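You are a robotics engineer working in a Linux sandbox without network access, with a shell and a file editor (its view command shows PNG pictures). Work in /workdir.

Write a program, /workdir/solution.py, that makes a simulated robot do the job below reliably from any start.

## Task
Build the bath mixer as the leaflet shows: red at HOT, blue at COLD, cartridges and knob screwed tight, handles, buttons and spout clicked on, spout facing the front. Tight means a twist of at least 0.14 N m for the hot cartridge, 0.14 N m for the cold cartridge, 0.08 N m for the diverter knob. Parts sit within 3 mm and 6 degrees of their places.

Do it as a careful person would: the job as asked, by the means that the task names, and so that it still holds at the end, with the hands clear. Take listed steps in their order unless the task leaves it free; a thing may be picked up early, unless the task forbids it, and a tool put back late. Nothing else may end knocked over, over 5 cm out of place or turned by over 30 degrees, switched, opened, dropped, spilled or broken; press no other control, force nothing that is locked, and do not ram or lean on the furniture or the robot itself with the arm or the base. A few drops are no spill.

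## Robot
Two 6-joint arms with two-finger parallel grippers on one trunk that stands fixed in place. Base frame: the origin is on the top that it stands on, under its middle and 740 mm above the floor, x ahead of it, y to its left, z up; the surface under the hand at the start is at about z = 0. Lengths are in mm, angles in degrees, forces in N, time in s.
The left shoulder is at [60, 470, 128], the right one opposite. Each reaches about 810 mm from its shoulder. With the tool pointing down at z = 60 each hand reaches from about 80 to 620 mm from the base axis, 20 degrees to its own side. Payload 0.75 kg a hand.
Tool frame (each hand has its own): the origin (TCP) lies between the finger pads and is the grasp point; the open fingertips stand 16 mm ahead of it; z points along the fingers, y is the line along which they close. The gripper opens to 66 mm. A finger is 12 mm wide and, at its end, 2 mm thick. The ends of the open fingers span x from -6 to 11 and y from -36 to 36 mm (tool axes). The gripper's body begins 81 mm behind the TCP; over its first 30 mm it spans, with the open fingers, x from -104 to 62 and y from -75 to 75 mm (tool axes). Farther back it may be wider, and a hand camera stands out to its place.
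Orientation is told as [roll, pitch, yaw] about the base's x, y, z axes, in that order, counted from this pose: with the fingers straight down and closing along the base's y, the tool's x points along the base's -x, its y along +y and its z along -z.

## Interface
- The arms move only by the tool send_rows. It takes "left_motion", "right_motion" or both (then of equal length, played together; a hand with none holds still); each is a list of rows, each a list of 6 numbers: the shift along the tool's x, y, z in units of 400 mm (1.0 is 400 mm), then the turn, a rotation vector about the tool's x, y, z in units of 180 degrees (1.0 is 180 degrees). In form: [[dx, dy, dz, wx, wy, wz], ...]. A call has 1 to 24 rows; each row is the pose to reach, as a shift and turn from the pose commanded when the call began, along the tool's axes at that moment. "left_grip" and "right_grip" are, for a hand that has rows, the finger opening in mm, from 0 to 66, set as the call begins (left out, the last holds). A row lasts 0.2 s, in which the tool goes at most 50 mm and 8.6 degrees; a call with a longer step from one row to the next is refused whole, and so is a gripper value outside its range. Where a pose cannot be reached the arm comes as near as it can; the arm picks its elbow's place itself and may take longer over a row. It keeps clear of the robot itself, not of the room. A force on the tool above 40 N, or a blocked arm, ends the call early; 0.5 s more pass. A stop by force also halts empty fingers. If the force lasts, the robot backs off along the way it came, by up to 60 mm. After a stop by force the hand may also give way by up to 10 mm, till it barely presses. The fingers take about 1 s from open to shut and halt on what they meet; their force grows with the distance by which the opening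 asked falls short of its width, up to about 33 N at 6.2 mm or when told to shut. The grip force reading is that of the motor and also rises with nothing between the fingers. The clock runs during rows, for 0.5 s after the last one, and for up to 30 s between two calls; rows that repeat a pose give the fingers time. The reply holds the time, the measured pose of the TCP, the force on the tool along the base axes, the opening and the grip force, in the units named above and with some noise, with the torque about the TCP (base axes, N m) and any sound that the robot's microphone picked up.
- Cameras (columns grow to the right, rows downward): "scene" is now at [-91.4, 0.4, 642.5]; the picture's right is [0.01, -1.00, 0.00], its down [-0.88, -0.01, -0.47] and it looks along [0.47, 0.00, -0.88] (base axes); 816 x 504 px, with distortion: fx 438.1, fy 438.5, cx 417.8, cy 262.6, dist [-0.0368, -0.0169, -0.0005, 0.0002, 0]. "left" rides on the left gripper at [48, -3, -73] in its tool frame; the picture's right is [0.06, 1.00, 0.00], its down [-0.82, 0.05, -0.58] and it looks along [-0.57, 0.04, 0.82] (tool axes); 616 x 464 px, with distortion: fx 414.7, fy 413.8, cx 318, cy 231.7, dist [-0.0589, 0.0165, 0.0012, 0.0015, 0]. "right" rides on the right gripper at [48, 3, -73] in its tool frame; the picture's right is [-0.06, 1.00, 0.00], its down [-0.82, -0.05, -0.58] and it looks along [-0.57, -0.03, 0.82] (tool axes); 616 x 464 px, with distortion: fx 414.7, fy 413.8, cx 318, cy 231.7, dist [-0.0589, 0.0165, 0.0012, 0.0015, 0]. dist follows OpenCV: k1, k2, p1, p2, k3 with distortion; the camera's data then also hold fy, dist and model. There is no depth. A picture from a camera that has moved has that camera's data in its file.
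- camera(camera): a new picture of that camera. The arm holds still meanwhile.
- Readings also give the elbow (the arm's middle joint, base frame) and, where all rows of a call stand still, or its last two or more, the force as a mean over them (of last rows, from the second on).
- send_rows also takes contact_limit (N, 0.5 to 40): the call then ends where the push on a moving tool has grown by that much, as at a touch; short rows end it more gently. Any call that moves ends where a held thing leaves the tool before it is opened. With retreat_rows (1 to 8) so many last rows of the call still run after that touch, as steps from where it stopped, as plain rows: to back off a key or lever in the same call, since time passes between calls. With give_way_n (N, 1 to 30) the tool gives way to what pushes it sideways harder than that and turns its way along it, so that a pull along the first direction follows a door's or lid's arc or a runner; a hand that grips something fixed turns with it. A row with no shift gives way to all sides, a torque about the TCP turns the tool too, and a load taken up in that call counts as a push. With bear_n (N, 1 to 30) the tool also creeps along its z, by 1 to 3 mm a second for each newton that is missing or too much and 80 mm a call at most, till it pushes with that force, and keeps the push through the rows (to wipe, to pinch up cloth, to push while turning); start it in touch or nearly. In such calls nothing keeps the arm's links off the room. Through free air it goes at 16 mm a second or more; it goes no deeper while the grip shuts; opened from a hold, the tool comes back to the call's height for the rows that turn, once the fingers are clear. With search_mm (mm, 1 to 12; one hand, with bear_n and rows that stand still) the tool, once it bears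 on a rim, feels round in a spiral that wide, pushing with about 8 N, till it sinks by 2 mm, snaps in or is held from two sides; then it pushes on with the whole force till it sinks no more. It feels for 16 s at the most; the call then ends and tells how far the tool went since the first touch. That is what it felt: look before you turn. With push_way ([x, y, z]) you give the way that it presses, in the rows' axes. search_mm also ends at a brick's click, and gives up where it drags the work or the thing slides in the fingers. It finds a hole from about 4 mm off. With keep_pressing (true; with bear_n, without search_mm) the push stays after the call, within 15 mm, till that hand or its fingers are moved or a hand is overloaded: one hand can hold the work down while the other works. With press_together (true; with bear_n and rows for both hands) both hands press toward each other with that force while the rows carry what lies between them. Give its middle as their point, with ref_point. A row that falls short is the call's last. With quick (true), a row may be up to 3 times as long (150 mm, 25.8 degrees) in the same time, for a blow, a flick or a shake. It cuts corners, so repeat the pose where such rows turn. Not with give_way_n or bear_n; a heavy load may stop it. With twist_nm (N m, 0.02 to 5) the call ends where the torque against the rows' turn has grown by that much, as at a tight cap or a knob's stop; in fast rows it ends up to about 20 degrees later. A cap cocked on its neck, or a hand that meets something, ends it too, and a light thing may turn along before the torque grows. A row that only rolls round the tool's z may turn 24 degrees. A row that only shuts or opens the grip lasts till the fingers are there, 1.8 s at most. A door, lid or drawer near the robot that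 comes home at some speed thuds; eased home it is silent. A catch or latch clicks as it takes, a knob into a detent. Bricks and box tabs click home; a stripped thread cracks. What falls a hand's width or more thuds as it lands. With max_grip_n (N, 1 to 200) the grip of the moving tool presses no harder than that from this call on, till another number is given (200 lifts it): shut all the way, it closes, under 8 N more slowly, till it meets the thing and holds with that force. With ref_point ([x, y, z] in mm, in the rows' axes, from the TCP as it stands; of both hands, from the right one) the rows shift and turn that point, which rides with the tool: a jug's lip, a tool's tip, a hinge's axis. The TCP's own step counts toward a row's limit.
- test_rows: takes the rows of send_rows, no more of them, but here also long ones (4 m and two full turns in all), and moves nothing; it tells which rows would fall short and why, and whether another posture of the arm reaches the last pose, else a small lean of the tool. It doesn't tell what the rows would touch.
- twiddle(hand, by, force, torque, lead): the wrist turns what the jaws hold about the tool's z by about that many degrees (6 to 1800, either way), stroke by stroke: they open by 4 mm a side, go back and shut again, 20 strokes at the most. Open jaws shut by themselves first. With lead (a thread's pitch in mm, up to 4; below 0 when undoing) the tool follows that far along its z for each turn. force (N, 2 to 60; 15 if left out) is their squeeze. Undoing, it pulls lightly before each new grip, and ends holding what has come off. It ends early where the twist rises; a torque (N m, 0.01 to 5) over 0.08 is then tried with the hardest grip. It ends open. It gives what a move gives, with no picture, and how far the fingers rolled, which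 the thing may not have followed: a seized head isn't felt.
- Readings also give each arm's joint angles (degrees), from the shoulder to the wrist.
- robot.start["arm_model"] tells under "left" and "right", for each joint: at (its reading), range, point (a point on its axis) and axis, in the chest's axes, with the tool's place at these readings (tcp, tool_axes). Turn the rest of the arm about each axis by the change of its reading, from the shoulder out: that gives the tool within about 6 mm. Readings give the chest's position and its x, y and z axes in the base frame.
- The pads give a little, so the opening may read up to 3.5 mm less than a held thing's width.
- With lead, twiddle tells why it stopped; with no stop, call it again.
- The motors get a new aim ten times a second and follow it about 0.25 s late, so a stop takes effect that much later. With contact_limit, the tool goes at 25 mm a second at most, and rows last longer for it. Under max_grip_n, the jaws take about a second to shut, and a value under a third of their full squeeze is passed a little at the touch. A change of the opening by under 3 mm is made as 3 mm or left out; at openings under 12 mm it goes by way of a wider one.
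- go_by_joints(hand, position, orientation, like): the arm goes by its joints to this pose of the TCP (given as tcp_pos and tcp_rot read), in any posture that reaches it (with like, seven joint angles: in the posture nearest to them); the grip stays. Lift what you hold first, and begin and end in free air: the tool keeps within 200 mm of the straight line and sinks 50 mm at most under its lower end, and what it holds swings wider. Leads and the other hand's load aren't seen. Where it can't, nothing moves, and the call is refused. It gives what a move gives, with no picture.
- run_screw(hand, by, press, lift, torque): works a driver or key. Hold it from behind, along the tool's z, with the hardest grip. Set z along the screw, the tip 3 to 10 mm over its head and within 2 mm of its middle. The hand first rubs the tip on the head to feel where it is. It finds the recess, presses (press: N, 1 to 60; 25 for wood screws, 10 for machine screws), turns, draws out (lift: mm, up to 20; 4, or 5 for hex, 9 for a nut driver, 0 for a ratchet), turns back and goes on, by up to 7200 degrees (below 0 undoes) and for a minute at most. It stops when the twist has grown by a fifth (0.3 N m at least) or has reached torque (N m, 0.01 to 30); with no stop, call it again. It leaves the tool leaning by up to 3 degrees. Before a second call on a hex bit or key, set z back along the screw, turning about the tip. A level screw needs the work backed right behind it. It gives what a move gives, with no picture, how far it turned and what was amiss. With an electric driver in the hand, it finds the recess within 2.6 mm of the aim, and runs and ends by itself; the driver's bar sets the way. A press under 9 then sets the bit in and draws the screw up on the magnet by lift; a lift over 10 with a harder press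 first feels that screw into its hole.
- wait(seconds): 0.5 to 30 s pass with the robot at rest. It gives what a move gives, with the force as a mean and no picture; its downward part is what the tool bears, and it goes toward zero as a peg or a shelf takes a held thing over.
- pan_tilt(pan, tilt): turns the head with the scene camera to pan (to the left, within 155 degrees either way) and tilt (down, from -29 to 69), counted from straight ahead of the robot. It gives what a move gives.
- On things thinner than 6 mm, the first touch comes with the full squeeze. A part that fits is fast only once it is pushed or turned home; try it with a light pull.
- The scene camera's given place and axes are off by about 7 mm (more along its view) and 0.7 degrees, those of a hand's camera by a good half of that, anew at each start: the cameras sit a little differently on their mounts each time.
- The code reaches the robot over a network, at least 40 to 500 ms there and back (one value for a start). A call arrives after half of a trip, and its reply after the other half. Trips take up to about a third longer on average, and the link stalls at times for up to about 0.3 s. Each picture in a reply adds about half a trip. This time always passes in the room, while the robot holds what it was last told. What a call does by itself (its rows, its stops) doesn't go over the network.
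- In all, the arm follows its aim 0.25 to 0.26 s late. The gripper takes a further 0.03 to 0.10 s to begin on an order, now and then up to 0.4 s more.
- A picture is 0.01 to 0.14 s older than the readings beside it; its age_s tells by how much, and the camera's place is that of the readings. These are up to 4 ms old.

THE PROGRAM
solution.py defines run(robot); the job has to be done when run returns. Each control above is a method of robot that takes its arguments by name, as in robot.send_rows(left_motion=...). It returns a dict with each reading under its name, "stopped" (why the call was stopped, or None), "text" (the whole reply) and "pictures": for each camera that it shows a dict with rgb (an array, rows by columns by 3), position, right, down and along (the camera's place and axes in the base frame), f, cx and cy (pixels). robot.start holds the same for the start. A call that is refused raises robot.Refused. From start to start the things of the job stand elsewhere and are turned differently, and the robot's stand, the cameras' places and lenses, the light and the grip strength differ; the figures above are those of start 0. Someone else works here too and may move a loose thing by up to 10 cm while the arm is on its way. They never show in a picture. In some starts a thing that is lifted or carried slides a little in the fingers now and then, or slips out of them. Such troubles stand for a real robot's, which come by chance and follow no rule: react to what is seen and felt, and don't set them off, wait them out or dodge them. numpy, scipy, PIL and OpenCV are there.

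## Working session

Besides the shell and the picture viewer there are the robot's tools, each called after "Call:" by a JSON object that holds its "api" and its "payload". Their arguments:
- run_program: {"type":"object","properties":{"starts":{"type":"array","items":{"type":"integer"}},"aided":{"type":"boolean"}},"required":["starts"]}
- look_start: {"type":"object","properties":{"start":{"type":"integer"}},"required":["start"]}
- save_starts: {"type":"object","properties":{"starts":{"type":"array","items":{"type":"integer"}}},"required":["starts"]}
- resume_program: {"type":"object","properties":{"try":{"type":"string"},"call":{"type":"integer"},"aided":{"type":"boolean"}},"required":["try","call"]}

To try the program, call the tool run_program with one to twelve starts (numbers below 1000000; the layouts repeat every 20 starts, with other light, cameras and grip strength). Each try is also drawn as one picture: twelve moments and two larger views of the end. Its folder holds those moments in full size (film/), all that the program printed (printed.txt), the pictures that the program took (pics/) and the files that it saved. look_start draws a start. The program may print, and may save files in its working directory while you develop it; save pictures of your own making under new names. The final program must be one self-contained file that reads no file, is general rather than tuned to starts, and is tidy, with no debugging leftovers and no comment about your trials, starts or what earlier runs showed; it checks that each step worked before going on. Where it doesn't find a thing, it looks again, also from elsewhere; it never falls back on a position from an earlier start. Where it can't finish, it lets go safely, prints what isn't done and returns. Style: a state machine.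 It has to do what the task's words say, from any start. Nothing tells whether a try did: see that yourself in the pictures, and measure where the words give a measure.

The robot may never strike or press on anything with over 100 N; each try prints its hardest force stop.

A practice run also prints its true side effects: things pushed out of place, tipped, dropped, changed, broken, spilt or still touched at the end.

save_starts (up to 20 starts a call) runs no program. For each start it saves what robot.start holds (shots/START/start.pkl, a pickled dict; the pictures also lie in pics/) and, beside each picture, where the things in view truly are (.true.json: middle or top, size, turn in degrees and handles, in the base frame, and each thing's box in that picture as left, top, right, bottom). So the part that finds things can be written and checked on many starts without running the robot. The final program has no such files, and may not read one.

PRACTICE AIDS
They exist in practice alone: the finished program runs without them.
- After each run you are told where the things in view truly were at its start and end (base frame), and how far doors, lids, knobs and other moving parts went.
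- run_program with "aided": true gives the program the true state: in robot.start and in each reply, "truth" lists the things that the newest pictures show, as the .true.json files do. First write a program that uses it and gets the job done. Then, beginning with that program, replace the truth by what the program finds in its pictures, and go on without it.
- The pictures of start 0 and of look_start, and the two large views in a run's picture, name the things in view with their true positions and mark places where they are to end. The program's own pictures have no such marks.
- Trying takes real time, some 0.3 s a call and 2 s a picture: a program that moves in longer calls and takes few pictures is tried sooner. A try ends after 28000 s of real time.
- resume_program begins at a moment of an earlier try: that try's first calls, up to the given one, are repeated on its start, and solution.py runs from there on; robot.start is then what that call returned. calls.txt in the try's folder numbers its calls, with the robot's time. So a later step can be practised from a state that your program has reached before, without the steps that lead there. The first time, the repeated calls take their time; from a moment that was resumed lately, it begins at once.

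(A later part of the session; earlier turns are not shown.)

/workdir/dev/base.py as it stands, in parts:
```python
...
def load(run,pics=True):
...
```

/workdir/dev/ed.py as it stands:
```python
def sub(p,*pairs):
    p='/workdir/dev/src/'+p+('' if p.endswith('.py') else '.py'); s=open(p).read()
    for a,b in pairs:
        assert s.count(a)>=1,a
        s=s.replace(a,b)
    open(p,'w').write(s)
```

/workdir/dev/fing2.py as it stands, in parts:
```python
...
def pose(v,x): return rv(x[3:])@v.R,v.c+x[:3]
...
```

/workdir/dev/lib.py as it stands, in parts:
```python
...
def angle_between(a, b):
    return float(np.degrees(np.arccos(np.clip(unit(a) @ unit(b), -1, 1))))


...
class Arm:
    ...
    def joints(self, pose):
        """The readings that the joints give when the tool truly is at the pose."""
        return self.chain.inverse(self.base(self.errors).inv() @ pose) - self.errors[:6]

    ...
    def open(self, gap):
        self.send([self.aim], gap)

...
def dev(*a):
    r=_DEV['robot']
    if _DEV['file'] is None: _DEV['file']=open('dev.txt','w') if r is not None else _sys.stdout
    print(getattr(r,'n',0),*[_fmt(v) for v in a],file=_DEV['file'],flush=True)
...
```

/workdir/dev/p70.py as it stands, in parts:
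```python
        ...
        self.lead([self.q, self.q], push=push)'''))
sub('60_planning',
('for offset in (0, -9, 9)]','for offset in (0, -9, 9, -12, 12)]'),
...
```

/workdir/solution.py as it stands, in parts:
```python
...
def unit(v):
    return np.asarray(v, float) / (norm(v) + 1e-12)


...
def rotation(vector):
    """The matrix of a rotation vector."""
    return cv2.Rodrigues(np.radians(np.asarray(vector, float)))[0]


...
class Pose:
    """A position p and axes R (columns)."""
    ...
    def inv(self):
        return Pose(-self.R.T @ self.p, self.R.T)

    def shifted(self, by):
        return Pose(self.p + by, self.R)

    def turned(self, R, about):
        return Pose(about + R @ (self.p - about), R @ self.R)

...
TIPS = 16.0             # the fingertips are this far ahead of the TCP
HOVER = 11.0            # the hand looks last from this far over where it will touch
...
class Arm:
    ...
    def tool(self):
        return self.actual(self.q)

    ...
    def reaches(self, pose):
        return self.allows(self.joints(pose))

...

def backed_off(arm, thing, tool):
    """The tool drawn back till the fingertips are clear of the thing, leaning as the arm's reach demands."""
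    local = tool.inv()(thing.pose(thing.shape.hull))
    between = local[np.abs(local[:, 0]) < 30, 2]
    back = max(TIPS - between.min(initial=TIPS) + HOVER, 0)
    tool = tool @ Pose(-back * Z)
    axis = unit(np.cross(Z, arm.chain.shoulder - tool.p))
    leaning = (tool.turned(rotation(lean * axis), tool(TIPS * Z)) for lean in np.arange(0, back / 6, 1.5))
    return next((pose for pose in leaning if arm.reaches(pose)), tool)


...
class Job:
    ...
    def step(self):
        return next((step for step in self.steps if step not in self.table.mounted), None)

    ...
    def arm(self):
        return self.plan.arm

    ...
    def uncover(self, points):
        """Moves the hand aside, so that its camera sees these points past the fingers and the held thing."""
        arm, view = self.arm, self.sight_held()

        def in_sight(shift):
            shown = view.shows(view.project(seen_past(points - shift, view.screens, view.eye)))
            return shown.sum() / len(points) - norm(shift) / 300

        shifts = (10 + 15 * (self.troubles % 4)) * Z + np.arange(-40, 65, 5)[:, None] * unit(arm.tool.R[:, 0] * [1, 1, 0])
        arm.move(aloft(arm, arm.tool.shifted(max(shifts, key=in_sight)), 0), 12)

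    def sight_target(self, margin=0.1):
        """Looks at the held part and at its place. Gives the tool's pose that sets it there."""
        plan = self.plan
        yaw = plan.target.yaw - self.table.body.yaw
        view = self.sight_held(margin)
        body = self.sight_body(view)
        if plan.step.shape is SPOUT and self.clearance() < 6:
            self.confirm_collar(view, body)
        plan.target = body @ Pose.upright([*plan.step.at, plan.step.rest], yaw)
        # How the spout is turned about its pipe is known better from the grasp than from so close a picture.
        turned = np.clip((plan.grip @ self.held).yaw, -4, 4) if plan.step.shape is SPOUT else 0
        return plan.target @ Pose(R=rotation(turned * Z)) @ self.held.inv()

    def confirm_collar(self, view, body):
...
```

```bash
cd /workdir/dev; cat src/00_head.py src/40_arm.py
```

```text
"""Builds the bath mixer of the leaflet with two soft arms and three cameras.

Lengths are in mm and angles in degrees. Things are found by fitting their outlines to the edges
in a picture. The mixer body is the gauge for everything else: it corrects the head camera and
calibrates both arms. The job itself is the state machine in class Job, at the end.
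"""
import copy
from dataclasses import dataclass, field
from enum import Enum, auto
from functools import cached_property

import cv2
import numpy as np
from scipy.optimize import least_squares
# ---------------------------------------------------------------- an arm with its gripper and camera

# Corners of the finger on the tool's +y side, from the plane that it closes to: the near and far
# end of the tip, the tip's outer corner, and one point each up its outer and its far edge.
FINGER = np.array([[8.3, 0.07, 16], [-1.47, -0.13, 15.6], [8.3, 1.7, 16], [14.45, 15.2, -15], [-23.6, 6.05, -45]])
OPEN = 66.0
TIPS = 16.0             # the fingertips are this far ahead of the TCP
HOVER = 11.0            # the hand looks last from this far over where it will touch
JOINT_LOW = np.array([-170, -95, 25, -100, 8, -173])
JOINT_HIGH = np.array([170, 66, 168, 100, 120, 173])

# The room that a hand takes: its fingers' cross sections (z, x from, x to, thickness) and its body.
FINGER_SECTIONS = np.array([[16, -2, 9, 2], [-15, -13, 15, 16], [-45, -24, 21, 27], [-81, -35, 28, 40]])
FINGER_SKIN = np.array([[x, y, z] for a, b in zip(FINGER_SECTIONS, FINGER_SECTIONS[1:])
                        for z, low, high, thickness in np.linspace(a, b, 5)
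                        for x in np.linspace(low, high, 4) for y in (0, thickness)])
HAND = [Box(Pose([0, 0, -96]), (40, 75, 15)), Box(Pose([-52, 0, -111]), (52, 34, 30)),
        Box(Pose([50, 0, -86]), (15, 24, 25)), Rod([0, 0, -111], [0, 0, -225], 42)]
HAND_SKIN = np.vstack([solid.skin(22) for solid in HAND])


def fingers(gap):
    return [(FINGER + [0, gap / 2, 0]) * [1, side, 1] for side in (1, -1)]


def finger_outline(gap):
    curves = []
    for near, far, outer, outer_up, far_up in fingers(gap):
        curves += [line(near, far, 10, 0.12), line(near, outer, 2, 0.35),
                   line(outer, outer_up, 24, 0.04), line(far, far_up, 24, 0.04)]
    return np.vstack(curves)


class Chain:
    """The arm's kinematics; joints are heading, shoulder, elbow, forearm roll, wrist, tool roll."""

    def __init__(self, model, chest):
        points = np.array(model["point"], float)
        upper = points[3] - points[1]
        self.shoulder = points[1] + np.round(chest)
        self.upper, self.fore = norm(upper), norm(points[5] - points[3])
        self.hand = norm(model["tcp"] - points[5])
        self.crook = angle_between(upper, Z) * np.sign(upper @ np.cross(model["axis"][1], Z)) - model["at"][1]

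    def forward(self, q):
        plane = rotation(q[0] * Z)
        upper, fore = plane @ rotation((q[1] + self.crook) * Y), plane @ rotation((q[1] + q[2]) * Y)
        R = fore @ rotation(q[3] * Z) @ rotation(q[4] * Y) @ rotation(q[5] * Z)
        return Pose(self.shoulder + self.upper * upper[:, 2] + self.fore * fore[:, 2] + self.hand * R[:, 2], R)

    def points(self, q):
        """The elbow, the wrist and the TCP."""
        elbow = self.shoulder + self.upper * rotation(q[0] * Z) @ rotation((q[1] + self.crook) * Y) @ Z
        return np.vstack([elbow, self.forward(q)([-self.hand * Z, 0 * Z])])

    def links(self, q):
        """The upper arm and the forearm."""
        elbow, wrist, _ = self.points(q)
        return [Rod(self.shoulder, elbow, 50), Rod(elbow, wrist, 38)]

    def levers(self, q):
        """For each joint, in m, the levers of weights at the elbow, the wrist and the TCP."""
        heights = self.points(q)[:, 2]
        return np.array([heights - self.points(q + step)[:, 2] for step in 0.1 * np.eye(6)]) / np.radians(100)

    def inverse(self, pose):
        """The joints for a pose, with the elbow up; out of reach, those of the stretched arm."""
        wrist = pose.p - self.hand * pose.R[:, 2] - self.shoulder
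        cosine = (wrist @ wrist - self.upper ** 2 - self.fore ** 2) / (2 * self.upper * self.fore)
        bend = np.arccos(np.clip(cosine, -1, 1))
        raised = np.arctan2(self.fore * np.sin(bend), self.upper + self.fore * np.cos(bend))
        shoulder = angle_between(wrist, Z) - np.degrees(raised) - self.crook
        elbow = np.degrees(bend) + self.crook
        rest = (rotation(heading(wrist) * Z) @ rotation((shoulder + elbow) * Y)).T @ pose.R
        return np.array([heading(wrist), shoulder, elbow, heading(rest[:, 2]),
                         angle_between(rest[:, 2], Z), heading([-rest[2, 0], rest[2, 1]])])


# What may be wrong in an arm's readings, and by about how much: the zeros of the joints, the place
# and lean of the shoulder, the place and lean of the camera on the hand.
ERRORS = np.array([0.9, 0.3, 0.3, 2.5, 2.5, 3.0, 8, 8, 1.5, 0.3, 0.3, 0.4, 0.2, 0.7, 0.25, 0.25])

# The soft joints: the arm's weights at the elbow, the wrist and the TCP in N, how far each joint
# gives to a N m, and how far it trails its command, by itself and as a share of its sag.
WEIGHTS = np.array([7.5, 5.3, 3.2])
GIVE = np.array([0.45, 0.19, 0.21, 0.6, 0.3, 0.5])
PLAY, LOADED_PLAY = np.array([0.1, 0.3, 0.2, 0.09, 0.13, 0.1]), 0.48
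LEVER = np.radians([450, 500, 380, 200, 200, 40])       # mm at the fingertips to a degree


class Arm:
    """One arm. Poses going in and out are true ones, as far as the calibration knows them."""

    def __init__(self, robot, side):
        self.robot, self.side = robot, side
        self.chain = Chain(robot.start["arm_model"][side], robot.start["chest position"])
        self.errors = np.zeros(len(ERRORS))
        self.sightings = []
        self.barred = []                # joints at which the arm would meet the robot's own body
        self.sounds = ""
        self.note(robot.start)
        self.sense = np.zeros(6)        # which way each joint went last
        self.aim = self.command(self.q)
        self.mount, self.mount_support = Pose(), 0.0
        self.fit_mount(View(robot.start["pictures"][side]))

    def note(self, reply):
        self.reply = reply
        roll, pitch, yaw = reply[self.side + "_tcp_rot"]
        axes = rotation(yaw * Z) @ rotation(pitch * Y) @ rotation(roll * X) @ DOWN
        self.q = self.chain.inverse(Pose(reply[self.side + "_tcp_pos"], axes))
        self.gap = reply[self.side + "_finger_gap"]
        self.twist = reply[self.side + "_moment"][2]
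        self.push = reply[self.side + "_wrist_force"][2]
        self.sounds += "".join(line for line in reply.get("text", "").splitlines() if line.startswith("heard"))

    # ---- the camera and the calibration

    def fit_mount(self, view):
        """Finds the camera's place on the hand from the fingers in its picture; the clearest picture counts."""
        view.pose = self.chain.forward(self.q).inv() @ view.pose
        edges = finger_outline(self.gap)
        guesses = [Pose(depth * unit(view.eye)) for depth in range(-20, 21, 2)]
        for guess in search(view, lambda eye: edges[edges[:, 2] > 0], guesses, 55, keep=8):
            fit = refine(view, lambda eye: edges, guess, (3, 3, 4), 0.25, (), (8, 6, 3, 2), Pose(), view.eye)
            if fit.support >= self.mount_support:
                self.mount, self.mount_support = fit.pose.inv() @ view.pose, fit.support

    def look(self):
        view = View(self.robot.camera(camera=self.side)["pictures"][self.side])
        if not self.sightings:
            self.fit_mount(view)
        self.place_view(view)
        return view

    def place_view(self, view):
        view.pose = self.mount
        covered = np.zeros((view.height, view.width), np.uint8)
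        share = np.linspace(0, 1, 12)[:, None]
        for side, (near, far, outer, outer_up, far_up) in zip((1, -1), fingers(self.gap)):
            edge = view.project(np.vstack([far_up + (far - far_up) * share, near,
                                           outer + (outer_up - outer) * share * 1.25]))
            beyond = view.width / 2 + side * view.width
            edge = np.vstack([edge, [beyond, edge[-1, 1]], [beyond, 2 * view.height],
                              [edge[0, 0], 2 * view.height]])
            cv2.fillPoly(covered, [np.round(edge).astype(np.int32)], 1)
        view.clear = cv2.dilate(covered, np.ones((9, 9), np.uint8)) == 0
        view.pose = self.tool @ self.camera(self.errors)

    def base(self, errors):
        return Pose(errors[6:9]).turned(rotation([*errors[9:11], 0]), self.chain.shoulder)

    def actual(self, q, errors=None):
        errors = self.errors if errors is None else errors
        return self.base(errors) @ self.chain.forward(q + errors[:6])

    def camera(self, errors):
        """The camera's pose on the tool."""
        return Pose(errors[11:14], rotation([*errors[14:16], 0])) @ self.mount

    def joints(self, pose):
        """The readings that the joints give when the tool truly is at the pose."""
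        return self.chain.inverse(self.base(self.errors).inv() @ pose) - self.errors[:6]

    @property
    def tool(self):
        return self.actual(self.q)

    def calibrate(self, fit, known):
        """Learns from a thing at a known pose, just fitted about its origin in a picture."""
        firmness = np.linalg.inv(np.linalg.inv(fit.information + 1e-6 * np.eye(6))
                                 + np.diag(np.repeat([0.5, 0.12], 3) ** 2))
        in_camera = (self.tool @ self.camera(self.errors)).inv() @ fit.pose
        self.sightings.append((self.q, in_camera, known, np.linalg.cholesky(firmness).T))

        def misses(scaled):
            out = [scaled]
            for q, seen, there, weight in self.sightings:
                pose = self.actual(q, scaled * ERRORS) @ self.camera(scaled * ERRORS) @ seen
                miss = weight @ np.r_[pose.p - there.p, rotation_vector(pose.R @ there.R.T)]
                out.append(miss / (1 + miss @ miss / 25) ** 0.25)
            return np.concatenate(out)

        self.errors = least_squares(misses, self.errors / ERRORS, max_nfev=8).x * ERRORS

    # ---- the room that it needs

    def allows(self, q):
        barred = any(np.all(np.abs(q - other) < [6, 4, 3, 10, 7, 20]) for other in self.barred)
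        return bool(np.all((q > JOINT_LOW) & (q < JOINT_HIGH))) and not barred

    def reaches(self, pose):
        return self.allows(self.joints(pose))

    def clears_body(self, pose):
        """Asks the robot whether the arm, if it has to fold up for this pose, keeps clear of its own shoulder."""
        q = self.joints(pose)
        if q[2] > 125 and "no clear posture" in self.robot.test_rows(**self.motion([q + [0, 0, 1, 0, 0, 0]]))["text"]:
            self.barred.append(q)
        return self.allows(q)

    def solids(self):
        both = Box(Pose([0, 0, -32]), (25, self.gap / 2 + 25, 48))
        return self.chain.links(self.q) + [solid.at(self.tool) for solid in HAND + [both]]

    def room(self, q, gap, solids, load=None):
        """The distance to each solid at these joints; the hand's body keeps a margin of its own."""
        tool = self.actual(q)
        finger = FINGER_SKIN + [0, gap / 2, 0]
        near = np.vstack([finger, finger * [1, -1, 1]] + ([] if load is None else [load]))
        far = np.vstack([tool(HAND_SKIN), self.chain.links(q)[1].skin(60)])
        return np.minimum(gaps(tool(near), solids), gaps(far, solids) - 6)

    # ---- moving

    def motion(self, aims):
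        """The argument that commands the joints of aims, one row each."""
        start = self.chain.forward(self.aim).inv()
        steps = [start @ self.chain.forward(q) for q in aims]
        return {self.side + "_motion": [np.r_[step.p / 400, rotation_vector(step.R) / 180].tolist() for step in steps]}

    def send(self, aims, grip=None, **options):
        """Tells whether the call ran to its end."""
        if grip is not None:
            options[self.side + "_grip"] = float(np.clip(grip, 0, OPEN))
        self.note(self.robot.send_rows(**self.motion(aims), **options))
        self.aim = self.q.copy() if self.reply["stopped"] else aims[-1]
        return not self.reply["stopped"]

    def rows(self, start, end, pace=44.0):
        """Aims that lead from start to end in steps that a row can make."""
        jump = self.chain.forward(start).inv() @ self.chain.forward(end)
        turn = np.abs(end - start)
        turns = turn[5] / 22 if turn[:5].max() < 1e-6 else max(norm(rotation_vector(jump.R)), turn.max()) / 7.5
        return list(np.linspace(start, end, int(max(norm(jump.p) / pace, turns)) + 2)[1:])

    def command(self, q, push=0.0):
        """The aim that brings the joints to q, against sag and play, and makes the tool push straight down."""
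        sag = GIVE * (self.chain.levers(q) @ (WEIGHTS - [0, 0, push]))
        return q - sag + self.sense * (PLAY + LOADED_PLAY * np.abs(sag))

    def lead(self, path, pace=44.0, push=0.0):
        """Runs the joints along a path, which begins about where they are. Tells whether they were not stopped."""
        aims = [self.aim]
        for last, q in zip(path, path[1:]):
            self.sense = np.where(np.abs(q - last) * LEVER > 0.15, np.sign(q - last), self.sense)
            aims += self.rows(aims[-1], self.command(q, push), pace)
        aims.append(aims[-1])
        return all(self.send(aims[k:k + 24]) for k in range(1, len(aims), 24))

    def follow(self, path, pace=44.0):
        """Leads through free air, where the end of the move tells what the command truly is."""
        free = self.lead([self.q, *path], pace)
        if free:
            self.aim = self.command(self.q)
        return free

    def straight(self, start, end, spacing=24.0):
        """The path of the joints on a straight line between two poses."""
        count = int(max(norm(end.p - start.p) / spacing, norm(rotation_vector(end.R @ start.R.T)) / 6)) + 1
        return [self.joints(start.toward(end, share)) for share in np.arange(1, count + 1) / count]

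    def move(self, pose, spacing=24.0):
        return self.follow(self.straight(self.tool, pose, spacing))

    def settle(self, pose, sideways=0.8, along=1.5, tries=6):
        """Corrects till the fingertips are that near their place (a little less in the last tries) or blocked."""
        for count in range(tries):
            tips = self.tool(TIPS * Z)
            miss, ease = pose.inv()(tips) - TIPS * Z, max(1, (count + 2) / 4)
            if norm(miss[:2]) < sideways * ease and abs(miss[2]) < along * ease:
                break
            # The play of a joint that has to turn back is made up for only in part, so that it does not overshoot.
            self.sense = self.sense * np.where((self.joints(pose) - self.q) * LEVER * self.sense < -0.15, 0.6, 1)
            self.aim = self.command(self.q)
            self.move(pose, 10)
            if norm(miss) > max(4, 4 * norm(self.tool(TIPS * Z) - tips)):
                break

    def height(self, pose):
        return self.tool.p[2] - pose.p[2]

    def line_up(self, pose, touch):
        """Comes down in small steps till it is right over the pose, a little higher than touch."""
        if self.height(pose) > touch + HOVER + 6:
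            self.move(pose.shifted((touch + HOVER + 2) * Z), 8)
        for _ in range(7):
            if norm((self.tool(TIPS * Z) - pose(TIPS * Z))[:2]) < 0.6 and self.height(pose) < touch + 8:
                break
            self.move(pose.shifted(max(self.height(pose) - 3, touch + 4) * Z), 3)
        #D dev('lined up', self.tool.p - pose.p - touch * Z)

    def bear(self, pose, down, push):
        """Goes slowly down the plumb line of a pose, with about that push where it is in touch."""
        level = pose.shifted(self.height(pose) * Z)
        return self.lead([self.joints(level), self.joints(level.shifted(-down * Z))], 3.0, push)

    def lower(self, pose, touch=0.0, most=9.0):
        """Goes down to a pose, most gently about the height touch, or till it has to push more than most."""
        push = 0.0
        while (height := self.height(pose)) > 0.5 and push <= most:
            down = min(height + 1, 7 if height < touch - 4 else 4)
            if not self.bear(pose, down, push):
                break
            #D dev('lowered', self.tool.p - pose.p, push, self.push)
            if height - self.height(pose) < down / 3:
                push += 4.5

    def relax(self, droop=0.6, push=0.0):
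        """Leaves only that push in the command, and that share of what makes up for the play on the way down."""
        self.sense = np.array([0, droop, droop, 0, 0, 0])
        self.lead([self.q, self.q], push=push)

    def seek(self, pose):
        """Pushes lightly, feeling round for a hole, and goes down in it to the height of the pose."""
        if self.send([self.aim] * 3, bear_n=10, search_mm=4, push_way=(-Z @ self.tool.R).tolist()):
            # Only a stop takes back what the search has added to the command.
            self.send(self.rows(self.aim, self.joints(self.tool.shifted(-12 * Z)) - self.q + self.aim, 1.5),
                      contact_limit=0.5)
        #D dev_reply(self)
        self.lower(pose.shifted((self.tool.p - pose.p) * [1, 1, 0]), np.inf)

    def roll(self, by, **options):
        return self.send(self.rows(self.aim, self.aim + [0, 0, 0, 0, 0, by]), **options)

    def open(self, gap):
        self.send([self.aim], gap)

    def shut(self, force=200):
        self.send([self.aim], 0, max_grip_n=force)
        self.pause()

    def pause(self):
        self.send([self.aim] * 3)
```

```bash
cd /workdir; grep -c "out of reach" runs/0[5-7]*/printed.txt | grep -v ":0"; cat dev/build.py; ls dev | head -150 | tr '\n' ' '
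```

```text
runs/056_start1025/printed.txt:1
runs/057_start208/printed.txt:1
runs/059_start245/printed.txt:1
runs/064_start348/printed.txt:1
runs/064_start350/printed.txt:1
runs/066_start370/printed.txt:1
runs/071_start408/printed.txt:4
"""build.py            -> lib.py
build.py final      -> self-contained solution.py
build.py dev [checkpoint|-] [until] -> solution.py stub running lib with dev hooks
build.py eN.py      -> stub + experiment"""
import glob,sys,os,re
d=os.path.dirname(os.path.abspath(__file__))
src='\n\n'.join(open(f).read() for f in sorted(glob.glob(d+'/src/*.py')))
open(d+'/lib.py','w').write(src.replace('#D ','')+'\n\n'+open(d+'/devhooks.py').read())
head="import sys\nsys.path.insert(0,'/workdir/dev')\nfrom lib import *\n"
a=sys.argv[1:]+[None]*3
if a[0]=='final': open(d+'/../solution.py','w').write(re.sub(r'^ *#D .*\n','',src,flags=re.M))
elif a[0]=='dev':
    ck=None
    if a[1] and a[1]!='-': r,n=a[1].split(':'); ck=sorted(glob.glob(f'/workdir/runs/{r}*/ck/{n}*.ck'),key=os.path.getmtime)[0]; print(ck)
    open(d+'/../solution.py','w').write(head+f"def run(robot): dev_run(robot,{ck!r},{a[2]})\n")
elif a[0]: open(d+'/../solution.py','w').write(head+open(d+'/'+a[0]).read())
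NOTES.md __pycache__ a1.py a2.py base.py body.py body2.py body3.py bodyfit.py build.py cal.pkl cl.sh cp.py devhooks.py drops45.pkl dv.py e1.py e10.py e11.py e12.py e2.py e22.py e3.py e30.py e31.py e36.py e4.py e48.py e5.py e6.py e60.py e61.py e68.py e69.py e7.py e8.py e9.py ed.py final_060.py final_065.py final_071.py fing.py fing2.py first.pkl fr.pkl fr.py fr2.py fr3.py fr4.py fr5.py frb.py gm.pkl gm.py gm2.py gm3.pkl gm3.py gm4.py gm5.py gm6.py harness.py harness2.py heldsp.pkl hv.py lay.py lg.sh lib.py lies.pkl mont.py multi.py nest.pkl p1.py p2.py p3.py p4.py p5.py p6.py p70.py p71.py plan.txt reg.pkl rows.pkl rw.py rw2.py sel.py shapes0.py sp1.py sp2.py sp3.py sp4.py spouts.pkl src src_028 src_032 src_035 src_037 src_042 src_044 src_045 src_049 src_050 src_055 src_057 src_059 src_060 src_064 src_071 src_old1 src_old2 t1.py t10.py t100.py t101.py t11.py t12.py t13.py t14.py t15.py t16.py t17.py t18.py t19.py t2.py t20.py t21.py t21b.py t22.py t23.py t24.py t25.py t26.py t27.py t28.py t29.py t3.py t30.py t31.py t32.py t33.py t34.py t35.py t36.py t37.py t38.py t39.py t4.py t40.py t41.py t42.py t43.py t44.py 
```

```bash
cd /workdir; cat runs/06[3-9]*/printed.txt runs/07*/printed.txt | grep -v mounted | sed -E 's/[0-9]+/N/g' | sort | uniq -c | sort -rn | head -70
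```

```text
     49 The mixer is built.
     17 nested N [([N.N, -N.N, N.N], None)]
     10 spout: the part is not in sight
      9 spout: the block is not where it was
      7 Not done: spout
      6 spout: the part is not under the hand
      6 diverter knob: the place is out of reach in this grip
      4 spout: the part is not as it was seen
      3 spout: the part stopped N mm short
      3 spout: no grip: the hand was N mm off, the jaws N mm apart
      2 hot shroud: the part is not under the hand
      2 hot shroud: the part is not as it was seen
      2 hot cartridge: the part slipped out of the hand
      2 diverter knob: the part stopped N mm short
      2 collar: the part is N mm aside, N mm high, N degrees askew
      2 cold shroud: the part slipped out of the hand
      1 spout: the place is out of reach in this grip
      1 spout: no place for the part in the hand
      1 hot valve seat: the part is not pressed home
      1 hot shroud: no grip: the hand was N mm off, the jaws N mm apart
      1 hot handle: the part is not under the hand
      1 hot handle: the part is not as it was seen
      1 hot cartridge: the part is not screwed home
      1 diverter knob: the part is not under the hand
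      1 diverter knob: the part is not as it was seen
      1 collar: the spout does not go into its block
      1 collar: the part slipped out of the hand
      1 collar: the part is not under the hand
      1 collar: the part is not as it was seen
      1 collar: it has left its place
      1 cold valve seat: the part is not as it was seen
      1 cold shroud: the part is not under the hand
      1 cold shroud: the part is not as it was seen
      1 cold shroud: no grip: the hand was N mm off, the jaws N mm apart
      1 cold handle: the part slipped out of the hand
      1 cold handle: the part is not under the hand
      1 cold handle: the part is not as it was seen
      1 cold cartridge: the part slipped out of the hand
      1 cold button: no grip: the hand was N mm off, the jaws N mm apart
```

```bash
cd /workdir; for r in 064_start348 064_start350 059_start245 057_start208; do echo == $r; awk '/diverter knob/{f=1} f{print} /hot handle/{exit}' runs/$r/dev.txt | grep -v -E "^ *(tighten|stroke|lowered)" | grep -E "held|plan|body|reach|inserted|INSERT|GRASP|CARRY" | cut -c1-220 | head -32; done
```

```text
== 064_start348
408 plan right diverter knob 19.4 [175.5 -283.1 -0.3] [399.5 -7.5 75.5] [59.0 -13.0 146.0 -5.0 40.0 13.0] [54.0 49.0 35.0 -2.0 88.0 -13.0] lean 6.0 tilt 0.06 0.00
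415 plan right diverter knob 19.4 [178.6 -285.7 -0.1] [399.5 -7.5 75.5] [56.0 -14.0 146.0 -1.0 40.0 -11.0] [54.0 49.0 35.0 -2.0 88.0 -13.0] lean 6.0 tilt 0.00 0.00
415 -- GRASP diverter knob t 720.5
423 held [0.2 0.1 0.4] [-0.2 1.9 -0.1] 0.66 0.53 0.47 0.00 25.8
423 -- CARRY diverter knob t 732.0
427 -- INSERT diverter knob t 741.9
428 held [-0.1 0.1 0.2] [-0.2 -0.1 0.3] 0.67 0.64 0.43 0.00 25.8
428 body [-1.2 1.1 0.1] 0.02 0.90 153
436 held [0.5 -0.0 0.1] [0.1 1.8 0.0] 0.66 0.50 0.48 0.00 25.8
436 body [-0.2 -0.2 0.2] 0.03 0.86 115
436 inserted [0.5 1.0 0.2] 0.19 
522 body [0.1 0.1 0.4] -0.02 0.90 131
== 064_start350
398 plan right diverter knob 20.0 [156.0 -165.3 -0.2] [414.2 -5.2 75.5] [72.0 3.0 128.0 2.0 44.0 -16.0] [53.0 49.0 35.0 -1.0 89.0 0.0] lean 6.0 tilt 0.13 0.00
405 plan right diverter knob 20.0 [156.0 -165.7 -0.3] [414.2 -5.2 75.5] [72.0 3.0 128.0 2.0 43.0 -15.0] [53.0 49.0 35.0 -1.0 89.0 0.0] lean 6.0 tilt 0.00 0.00
405 -- GRASP diverter knob t 702.1
413 held [-1.3 0.1 1.1] [-0.1 -1.5 0.1] 0.65 0.54 0.52 0.00 25.9
413 -- CARRY diverter knob t 713.5
416 -- INSERT diverter knob t 722.2
417 held [1.2 0.1 -0.6] [-0.1 3.3 0.3] 0.62 0.54 0.47 0.00 25.9
417 held [0.1 -0.0 -0.1] [0.2 0.0 0.5] 0.57 0.54 0.45 0.00 25.9
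417 body [0.4 -0.0 0.1] 0.04 0.81 155
417 PRINT diverter knob: the place is out of reach in this grip
417 plan right None 0.37 [156.2 -166.1 -0.4] [230.0 0.0 0.0] [73.0 3.0 127.0 0.0 45.0 -13.0] [71.0 32.0 81.0 -1.0 62.0 -2.0] lean 4.4 tilt 0.00 0.00
417 -- CARRY diverter knob t 722.2
421 held [1.1 0.0 -0.4] [-0.0 3.2 0.1] 0.65 0.62 0.52 0.00 25.9
437 plan left diverter knob 19.1 [230.1 0.0 -0.0] [414.6 -5.3 75.5] [-71.0 30.0 86.0 -0.0 57.0 4.0] [-54.0 48.0 37.0 0.0 87.0 1.0] lean 6.0 tilt 0.00 0.00
445 plan left diverter knob 19.1 [229.8 -0.2 -1.1] [414.6 -5.3 75.5] [-71.0 30.0 86.0 -0.0 57.0 4.0] [-54.0 48.0 37.0 0.0 87.0 1.0] lean 6.0 tilt 0.00 0.00
445 -- GRASP diverter knob t 776.3
453 held [-0.4 -0.0 0.9] [0.1 1.8 -0.1] 0.67 0.53 0.55 0.00 25.9
453 -- CARRY diverter knob t 788.5
456 -- INSERT diverter knob t 794.7
457 held [-0.0 0.0 -0.0] [-0.2 -0.2 -0.0] 0.66 0.64 0.46 0.00 25.9
457 body [-0.0 0.3 -0.1] -0.08 0.80 164
467 held [-0.9 0.1 0.6] [-0.2 -2.0 0.2] 0.62 0.56 0.47 0.00 25.9
467 body [-0.1 0.2 -0.6] 0.00 0.86 115
467 inserted [0.2 -0.4 0.4] 0.36 
545 body [0.1 -0.1 -0.5] -0.08 0.78 143
== 059_start245
321 plan right None 0.78 [159.1 -212.6 -0.2] [170.0 -60.0 0.0] [67.0 -2.0 133.0 -0.0 51.0 10.0] [74.0 21.0 100.0 -0.0 61.0 -1.0] lean 0.00 tilt 0.09 0.00
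328 plan right None 0.82 [161.8 -213.1 -0.2] [170.0 -60.0 0.0] [66.0 -2.0 133.0 -0.0 51.0 -13.0] [74.0 21.0 100.0 -0.0 61.0 -1.0] lean 0.00 tilt 0.00 0.00
328 -- GRASP diverter knob t 561.9
336 held [-0.9 -0.2 0.9] [0.0 -1.7 0.2] 0.74 0.48 0.60 0.00 25.7
336 -- CARRY diverter knob t 574.1
340 held [-0.0 -0.0 -0.0] [0.1 -0.0 0.0] 0.72 0.74 0.56 0.00 25.7
355 plan left diverter knob 4.0 [169.4 -60.5 -0.0] [362.8 54.9 75.5] [-78.0 45.0 58.0 -3.0 77.0 -4.0] [-54.0 34.0 63.0 -3.0 83.0 2.0] lean 0.00 tilt 0.00 0.00
363 plan left diverter knob 4.0 [170.8 -62.8 0.7] [362.8 54.9 75.5] [-78.0 45.0 57.0 -3.0 78.0 -4.0] [-54.0 34.0 63.0 -3.0 83.0 2.0] lean 0.00 tilt 0.00 0.00
363 -- GRASP diverter knob t 624.0
375 held [-1.3 0.1 1.2] [-0.1 -1.6 -0.2] 0.62 0.48 0.53 0.00 25.7
375 -- CARRY diverter knob t 639.8
378 -- INSERT diverter knob t 646.6
379 held [0.4 0.0 -0.3] [0.1 0.5 -0.2] 0.62 0.56 0.52 0.00 25.7
379 body [1.6 -0.5 0.1] 0.01 0.80 161
391 held [-0.6 -0.0 -0.0] [0.0 -1.5 0.2] 0.62 0.65 0.52 0.00 25.7
391 body [-0.4 -0.0 -0.3] -0.10 0.83 121
391 inserted [0.3 -0.3 -0.0] -0.02 
467 body [0.3 0.1 0.2] 0.04 0.83 136
== 057_start208
384 plan right diverter knob 19.5 [181.9 -277.5 -0.2] [401.1 1.3 75.5] [57.0 -13.0 146.0 -2.0 40.0 -5.0] [54.0 49.0 35.0 -2.0 88.0 -13.0] lean 6.0 tilt 0.13 0.00
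391 plan right diverter knob 19.6 [181.5 -277.5 0.3] [401.1 1.3 75.5] [56.0 -13.0 146.0 -1.0 41.0 -12.0] [54.0 49.0 35.0 -2.0 88.0 -13.0] lean 6.0 tilt 0.00 0.00
391 -- GRASP diverter knob t 638.9
401 held [-2.4 0.2 1.2] [-0.3 -2.1 0.1] 0.74 0.07 0.62 0.00 25.8
401 -- CARRY diverter knob t 651.7
405 -- INSERT diverter knob t 661.9
406 held [0.3 -0.1 -0.3] [0.1 0.5 -0.0] 0.68 0.68 0.49 0.00 25.8
406 body [-0.1 0.3 -0.1] -0.12 0.81 139
406 PRINT diverter knob: the place is out of reach in this grip
406 plan right None 0.72 [181.4 -277.0 -0.5] [230.0 -180.0 0.0] [57.0 -12.0 144.0 -2.0 43.0 -10.0] [60.0 6.0 122.0 -5.0 47.0 15.0] lean 3.8 tilt 0.00 0.00
406 -- CARRY diverter knob t 661.9
410 held [1.2 -0.1 0.4] [0.2 4.1 -0.3] 0.67 0.62 0.45 0.00 25.8
423 plan right diverter knob 19.5 [231.3 -180.7 -0.0] [401.0 1.6 75.5] [60.0 12.0 114.0 -5.0 58.0 -16.0] [55.0 50.0 34.0 -5.0 89.0 -162.0] lean 6.0 tilt 0.00 0.00
426 plan right diverter knob 19.5 [231.2 -182.1 -0.0] [401.0 1.6 75.5] [60.0 12.0 115.0 -5.0 58.0 -15.0] [55.0 50.0 34.0 -5.0 89.0 -162.0] lean 6.0 tilt 0.00 0.00
426 -- GRASP diverter knob t 691.2
437 held [-0.9 -0.2 0.3] [0.6 -1.6 0.3] 0.70 0.61 0.54 0.00 25.8
437 -- CARRY diverter knob t 705.5
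441 -- INSERT diverter knob t 717.8
442 held [-0.0 0.0 0.0] [0.1 -0.0 -0.6] 0.62 0.63 0.33 0.00 25.8
442 body [-0.7 -0.0 0.2] -0.02 0.68 266
453 held [-0.1 -0.0 -0.0] [0.1 -1.8 -0.2] 0.69 0.33 0.38 0.00 25.8
453 body [-0.1 -0.2 0.0] 0.00 0.75 199
453 inserted [0.3 -0.2 0.2] 0.24 
541 body [0.1 -0.2 0.2] 0.05 0.67 351
```

```bash
cd /workdir; cat dev/devhooks.py; python3 - <<'E'
import pickle
s=pickle.load(open('/workdir/shots/1008/start.pkl','rb'))
print(s['arm_model']['right'])
E
```

```text
import pickle as _pk, os as _os, json as _json, sys as _sys
_DEV={'robot':None,'file':None}
def _fmt(v):
    if isinstance(v,(float,np.floating)): return '%.2f'%v if abs(v)<3 else '%.1f'%v
    if isinstance(v,(np.ndarray,list)): return '['+' '.join('%.1f'%x for x in np.ravel(v))+']'
    return str(v)
def dev(*a):
    r=_DEV['robot']
    if _DEV['file'] is None: _DEV['file']=open('dev.txt','w') if r is not None else _sys.stdout
    print(getattr(r,'n',0),*[_fmt(v) for v in a],file=_DEV['file'],flush=True)
def dev_reply(arm):
    r=arm.reply; dev('reply t',r['time_s'],r[arm.side+'_wrist_force'],arm.gap,' | '.join(l[:110] for l in r['text'].split('\n') if not l.startswith(('left_','right_','time_s','chest','head')) and 'allow a turn' not in l))
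def dev_table(job):
    dev('table',job.table.body.p,' '.join('%s%d(%.0f,%.0f%s)'%(t.shape.name.split()[-1][:3],100*t.score,*t.pose.p[:2],',T%.0f'%t.pose.tilt if t.pose.tilt>10 else '') for t in job.table.loose),'MISSING',*[s.name for s in STOCK if job.table.missing(s)])
def dev_plan(job):
    plan=job.plan; dev('plan',plan.arm.side,plan.step and plan.step.name,plan.cost,plan.thing.pose.p,plan.target.p,plan.arm.joints(plan.thing.pose@plan.grip).round(),plan.arm.joints(plan.target@plan.grip).round(),'lean',angle_between(plan.grip.R[:,2],-Z),'tilt',plan.thing.pose.tilt,plan.target.tilt)
class _P(_pk.Pickler):
    def persistent_id(s,o):
        if o is _DEV['robot']: return 'robot'
        if isinstance(o,Shape): return o.name
        if isinstance(o,Step): return 'step '+o.name
def dev_state(job,state):
    r=_DEV['robot']
    if r is None: return state
    dev('--',state.name,job.step.name if job.step else '','t',max(a.reply['time_s'] for a in job.arms))
    _os.makedirs('ck',exist_ok=True); _P(open('ck/%d_%s.ck'%(r.n,state.name),'wb')).dump((job.__dict__,state.name))
    return state
def dev_load(path,robot):
    steps=LEAFLET+[NESTING]
    class U(_pk.Unpickler):
        def persistent_load(s,k):
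            if k=='robot': return robot
            if k.startswith('step '): return [t for t in steps if t.name==k[5:]][0]
            return [h for h in STOCK if h.name==k][0]
    d,state=U(open(path,'rb')).load(); job=Job.__new__(Job); job.__dict__.update(d); _upgrade(job); return job,State[state]
def dev_run(robot,resume=None,until=None):
    from base import Log
    robot=_DEV['robot']=Log(robot)
    if resume:
        job,state=dev_load(resume,robot); robot.n=int(_os.path.basename(resume).split('_')[0])
    else: job,state=Job(robot),State.SURVEY
    if until: job.steps=job.steps[until if isinstance(until,slice) else slice(until)]
    import builtins
    globals()['print']=lambda *a,**k:(builtins.print(*a,**k),None if k else dev('PRINT',*a))
    job.run(state)

def _upgrade(job):
    d=job.__dict__; d.pop('step',None); d.pop('thing',None); d.setdefault('fast',False)
    t=job.table.__dict__
    if 'carried' not in t:
        t.update(carried=[],refuted=[],spilt=False)
        if job.plan: job.plan.step=job.step if job.plan.final else None
        if job.held is not None: job.table.loose.remove(job.thing); job.table.carried=[job.thing]
    if 'misses' not in d:
        d['misses']=0; d['placed']=False
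    for a in job.arms: a.__dict__.setdefault('barred',[]); a.__dict__.setdefault('sounds',''); a.__dict__.setdefault('push',0); a.__dict__.setdefault('mount_support',1)
    d.setdefault('seat',job.plan.target.p[2]-(job.plan.step.rest-job.plan.step.home) if job.plan and job.plan.step else 0.0); d.setdefault('frictions',[])

    t.setdefault('wary',t['spilt']); job.table.place_robot(job.arms)
{'at': [62.93, 32.99, 0.0, 42.19, 0.08, 105.8, 62.71], 'range': [[-175.0, 175.0], [-104.0, 70.0], [0.0, 0.0], [2.0, 178.0], [-175.0, 175.0], [-105.0, 126.0], [-175.0, 175.0]], 'point': [[60.0, -470.0, -48.0], [60.0, -470.0, 0.0], [60.0, -470.0, 0.0], [157.1, -280.1, 219.2], [245.1, -107.9, 270.4], [289.1, -21.8, 295.9], [288.1, -23.4, 191.2]], 'axis': [[0.0, 0.0, 1.0], [-0.8904, 0.4551, 0.0], [0.0, 0.0, 0.0], [-0.8904, 0.4551, 0.0], [0.44, 0.8608, 0.2557], [-0.8906, 0.4548, 0.0013], [-0.009, -0.0147, -0.9999]], 'slides': [False, False, False, False, False, False, False], 'tcp': [287.3, -24.8, 96.2], 'tool_axes': [[-1.0, -0.0033, 0.0083], [-0.0035, 0.9999, -0.0147], [-0.0082, -0.0147, -0.9999]]}
```

```bash
cd /workdir/dev; cat > /tmp/p.py <<'E'
from ed import sub
sub('60_planning',('''def backed_off(arm, thing, tool):
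    """The tool drawn back till the fingertips are clear of the thing, leaning as the arm's reach demands."""
''','''def leaning(arm, tool, pivot, most, rise=0.0):
    """The tool leant about the pivot by as little as lets the arm reach it at that rise, and by less than most."""
    axis = unit(np.cross(Z, arm.chain.shoulder - tool.p))
    poses = (tool.turned(rotation(lean * axis), pivot) for lean in np.arange(0, most, 1.5))
    return next((pose for pose in poses if arm.reaches(pose.shifted(rise * Z))), tool)


def backed_off(arm, thing, tool):
    """The tool drawn back till the fingertips are clear of the thing, leaning as the arm's reach demands."""
'''),('''    axis = unit(np.cross(Z, arm.chain.shoulder - tool.p))
    leaning = (tool.turned(rotation(lean * axis), tool(TIPS * Z)) for lean in np.arange(0, back / 6, 1.5))
    return next((pose for pose in leaning if arm.reaches(pose)), tool)
''','''    return leaning(arm, tool, tool(TIPS * Z), back / 6)
'''))
sub('70_job',('''        shifts = (10 + 15 * (self.troubles % 4)) * Z + np.arange(-40, 65, 5)[:, None] * unit(arm.tool.R[:, 0] * [1, 1, 0])
''','''        rise, ahead = 10 + 15 * (self.troubles % 4), unit(arm.tool.R[:, 0] * [1, 1, 0])
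        shifts = rise * Z + np.arange(-40, 65, 5)[:, None] * ahead
'''),('''        return plan.target @ Pose(R=rotation(turned * Z)) @ self.held.inv()
''','''        tool = plan.target @ Pose(R=rotation(turned * Z)) @ self.held.inv()
        return leaning(self.arm, tool, plan.target.p, 4, plan.step.over - plan.step.rest + HOVER / 2)
'''))
E
PYTHONPATH=. python3 /tmp/p.py; grep -n "leaning" src/*.py; python3 build.py dev - 7; cat ../solution.py
```

```text
src/60_planning.py:47:def leaning(arm, tool, pivot, most, rise=0.0):
src/60_planning.py:55:    """The tool drawn back till the fingertips are clear of the thing, leaning as the arm's reach demands."""
src/60_planning.py:60:    return leaning(arm, tool, tool(TIPS * Z), back / 6)
src/70_job.py:214:        return leaning(self.arm, tool, plan.target.p, 4, plan.step.over - plan.step.rest + HOVER / 2)
import sys
sys.path.insert(0,'/workdir/dev')
from lib import *
def run(robot): dev_run(robot,None,7)
```

```bash
cd /workdir/dev; cat > /tmp/p.py <<'E'
from ed import sub
sub('70_job',('''        return leaning(self.arm, tool, plan.target.p, 4,''','''        #D dev('leant', angle_between(tool.R[:, 2], leaning(self.arm, tool, plan.target.p, 4, plan.step.over - plan.step.rest + HOVER / 2).R[:, 2]), self.arm.joints(tool))
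        return leaning(self.arm, tool, plan.target.p, 4,'''))
E
PYTHONPATH=. python3 /tmp/p.py; python3 build.py dev - 7
```

```text
(no output)
```

Call:
{"api": "run_program", "payload": {"starts": [408,370,350,208]}}

```text
start 408: the program ran to its end; ended at 801 s after 480 calls; force stops 0; side effects: none; picture: runs/072_start408/film.png
truly, at the start (base frame, mm): valve seat middle [247.0, 3.0, 6.0], turned 74.0 degrees; valve shroud middle [479.0, 416.0, 14.0], turned -88.0 degrees; valve seat middle [281.0, 271.0, 6.0], turned 105.0 degrees; valve shroud middle [498.0, 215.0, 14.0], turned -103.0 degrees; spout collar middle [312.0, -412.0, 6.0], turned -32.0 degrees; hot cartridge middle [382.0, 371.0, 35.0], turned -104.0 degrees; hot cross handle middle [163.0, 341.0, 14.0], turned -104.0 degrees; hot index button middle [357.0, 269.0, 20.0], turned -104.0 degrees; cold cartridge middle [369.0, 317.0, 35.0], turned -104.0 degrees; cold cross handle middle [169.0, 249.0, 14.0], turned -94.0 degrees; cold index button middle [347.0, 225.0, 20.0], turned -104.0 degrees; bath spout middle [377.0, -257.0, 62.0], turned -72.0 degrees; diverter knob middle [193.0, -279.0, 15.0], turned 50.0 degrees; bath mixer body middle [370.0, 0.0, 42.0], turned -90.0 degrees; spout block middle [379.0, -256.0, 36.0], turned -72.0 degrees; cartridge block middle [364.0, 298.0, 9.0], turned -104.0 degrees
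truly, at the end (base frame, mm): valve shroud middle [357.0, 91.0, 92.0], turned -150.0 degrees; valve shroud middle [358.0, -91.0, 92.0], turned -141.0 degrees; spout collar middle [312.0, -412.0, 6.0], turned -32.0 degrees; hot cartridge middle [358.0, 90.0, 95.0], turned -139.0 degrees; hot cross handle middle [163.0, 341.0, 14.0], turned -104.0 degrees; hot index button middle [356.0, 269.0, 20.0], turned -103.0 degrees; cold cartridge middle [358.0, -90.0, 95.0], turned -138.0 degrees; cold cross handle middle [169.0, 249.0, 14.0], turned -94.0 degrees; cold index button middle [346.0, 225.0, 20.0], turned -103.0 degrees; bath spout middle [377.0, -257.0, 62.0], turned -72.0 degrees; diverter knob middle [413.0, 0.0, 85.0], turned 43.0 degrees
hot valve seat: mounted
cold valve seat: mounted
hot cartridge: mounted
cold cartridge: mounted
hot shroud: mounted
cold shroud: mounted
diverter knob: mounted
The mixer is built.

start 370: the program ran to its end; ended at 1000 s after 557 calls; force stops 0; side effects: none; picture: runs/072_start370/film.png
truly, at the start (base frame, mm): valve seat middle [297.0, 469.0, 6.0], turned 129.0 degrees; valve shroud middle [170.0, 33.0, 14.0], turned -132.0 degrees; valve seat middle [261.0, 389.0, 6.0], turned 58.0 degrees; valve shroud middle [499.0, 13.0, 14.0], turned 67.0 degrees; spout collar middle [195.0, -80.0, 6.0], turned -96.0 degrees; hot cartridge middle [509.0, 414.0, 35.0], turned -116.0 degrees; hot cross handle middle [168.0, 261.0, 14.0], turned -128.0 degrees; hot index button middle [462.0, 320.0, 20.0], turned -116.0 degrees; cold cartridge middle [484.0, 365.0, 35.0], turned -116.0 degrees; cold cross handle middle [348.0, 296.0, 14.0], turned -63.0 degrees; cold index button middle [442.0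, 279.0, 20.0], turned -116.0 degrees; bath spout middle [419.0, -311.0, 62.0], turned -119.0 degrees; diverter knob middle [155.0, -161.0, 15.0], turned 72.0 degrees; spout block middle [420.0, -312.0, 36.0], turned -119.0 degrees; cartridge block middle [475.0, 347.0, 9.0], turned -116.0 degrees; bath mixer body middle [370.0, 0.0, 42.0], turned -90.0 degrees
truly, at the end (base frame, mm): valve shroud middle [358.0, 89.0, 92.0], turned -130.0 degrees; valve shroud middle [358.0, -89.0, 92.0], turned 22.0 degrees; spout collar middle [195.0, -80.0, 6.0], turned -96.0 degrees; hot cartridge middle [358.0, 90.0, 95.0], turned -134.0 degrees; hot cross handle middle [168.0, 261.0, 14.0], turned -128.0 degrees; hot index button middle [462.0, 320.0, 20.0], turned -116.0 degrees; cold cartridge middle [358.0, -90.0, 95.0], turned -135.0 degrees; cold cross handle middle [348.0, 296.0, 14.0], turned -63.0 degrees; cold index button middle [442.0, 280.0, 20.0], turned -116.0 degrees; bath spout middle [419.0, -311.0, 62.0], turned -119.0 degrees; diverter knob middle [413.0, 0.0, 85.0], turned -148.0 degrees
hot valve seat: the part is not as it was seen
hot valve seat: mounted
cold valve seat: mounted
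hot cartridge: mounted
cold cartridge: mounted
hot shroud: mounted
cold shroud: no grip: the hand was 8 mm off, the jaws 62 mm apart
cold shroud: mounted
diverter knob: mounted
The mixer is built.

start 350: the program ran to its end; ended at 846 s after 507 calls; force stops 0; side effects: none; picture: runs/072_start350/film.png
truly, at the start (base frame, mm): valve seat middle [297.0, 469.0, 6.0], turned 129.0 degrees; valve shroud middle [170.0, 33.0, 14.0], turned -132.0 degrees; valve seat middle [261.0, 389.0, 6.0], turned 58.0 degrees; valve shroud middle [499.0, 13.0, 14.0], turned 67.0 degrees; spout collar middle [195.0, -80.0, 6.0], turned -96.0 degrees; hot cartridge middle [509.0, 414.0, 35.0], turned -116.0 degrees; hot cross handle middle [168.0, 261.0, 14.0], turned -128.0 degrees; hot index button middle [462.0, 320.0, 20.0], turned -116.0 degrees; cold cartridge middle [484.0, 365.0, 35.0], turned -116.0 degrees; cold cross handle middle [348.0, 296.0, 14.0], turned -63.0 degrees; cold index button middle [442.0, 279.0, 20.0], turned -116.0 degrees; bath spout middle [419.0, -311.0, 62.0], turned -119.0 degrees; diverter knob middle [155.0, -161.0, 15.0], turned 72.0 degrees; bath mixer body middle [370.0, 0.0, 42.0], turned -90.0 degrees; cartridge block middle [475.0, 347.0, 9.0], turned -116.0 degrees; spout block middle [420.0, -312.0, 36.0], turned -119.0 degrees
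truly, at the end (base frame, mm): valve shroud middle [357.0, 89.0, 92.0], turned -133.0 degrees; valve shroud middle [357.0, -91.0, 92.0], turned 27.0 degrees; spout collar middle [195.0, -80.0, 6.0], turned -96.0 degrees; hot cartridge middle [358.0, 90.0, 95.0], turned -136.0 degrees; hot cross handle middle [168.0, 261.0, 14.0], turned -128.0 degrees; hot index button middle [462.0, 320.0, 20.0], turned -116.0 degrees; cold cartridge middle [358.0, -90.0, 95.0], turned -136.0 degrees; cold cross handle middle [348.0, 296.0, 14.0], turned -63.0 degrees; cold index button middle [442.0, 280.0, 20.0], turned -116.0 degrees; bath spout middle [419.0, -311.0, 62.0], turned -119.0 degrees; diverter knob middle [413.0, 0.0, 85.0], turned 49.0 degrees
hot valve seat: mounted
cold valve seat: mounted
hot cartridge: mounted
cold cartridge: mounted
hot shroud: mounted
cold shroud: mounted
diverter knob: mounted
The mixer is built.

start 208: the program ran to its end; ended at 820 s after 506 calls; force stops 0; side effects: none; picture: runs/072_start208/film.png
truly, at the start (base frame, mm): valve seat middle [247.0, 3.0, 6.0], turned 74.0 degrees; valve shroud middle [479.0, 416.0, 14.0], turned -88.0 degrees; valve seat middle [281.0, 271.0, 6.0], turned 105.0 degrees; valve shroud middle [498.0, 215.0, 14.0], turned -103.0 degrees; spout collar middle [312.0, -412.0, 6.0], turned -32.0 degrees; hot cartridge middle [382.0, 371.0, 35.0], turned -104.0 degrees; hot cross handle middle [163.0, 341.0, 14.0], turned -104.0 degrees; hot index button middle [357.0, 269.0, 20.0], turned -104.0 degrees; cold cartridge middle [369.0, 317.0, 35.0], turned -104.0 degrees; cold cross handle middle [169.0, 249.0, 14.0], turned -94.0 degrees; cold index button middle [347.0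, 225.0, 20.0], turned -104.0 degrees; bath spout middle [377.0, -257.0, 62.0], turned -72.0 degrees; diverter knob middle [193.0, -279.0, 15.0], turned 50.0 degrees; bath mixer body middle [370.0, 0.0, 42.0], turned -90.0 degrees; spout block middle [379.0, -256.0, 36.0], turned -72.0 degrees; cartridge block middle [364.0, 298.0, 9.0], turned -104.0 degrees
truly, at the end (base frame, mm): valve shroud middle [357.0, 90.0, 92.0], turned -149.0 degrees; valve shroud middle [358.0, -91.0, 92.0], turned -136.0 degrees; spout collar middle [312.0, -412.0, 6.0], turned -32.0 degrees; hot cartridge middle [358.0, 90.0, 95.0], turned -134.0 degrees; hot cross handle middle [163.0, 341.0, 14.0], turned -104.0 degrees; hot index button middle [357.0, 269.0, 20.0], turned -103.0 degrees; cold cartridge middle [358.0, -90.0, 95.0], turned -132.0 degrees; cold cross handle middle [169.0, 249.0, 14.0], turned -94.0 degrees; cold index button middle [346.0, 225.0, 20.0], turned -103.0 degrees; bath spout middle [377.0, -257.0, 62.0], turned -72.0 degrees; diverter knob middle [413.0, 0.0, 85.0], turned 57.0 degrees
hot valve seat: mounted
cold valve seat: mounted
hot cartridge: mounted
cold cartridge: mounted
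hot shroud: mounted
cold shroud: the part is not under the hand
cold shroud: the part is not as it was seen
cold shroud: mounted
diverter knob: mounted
The mixer is built.
```

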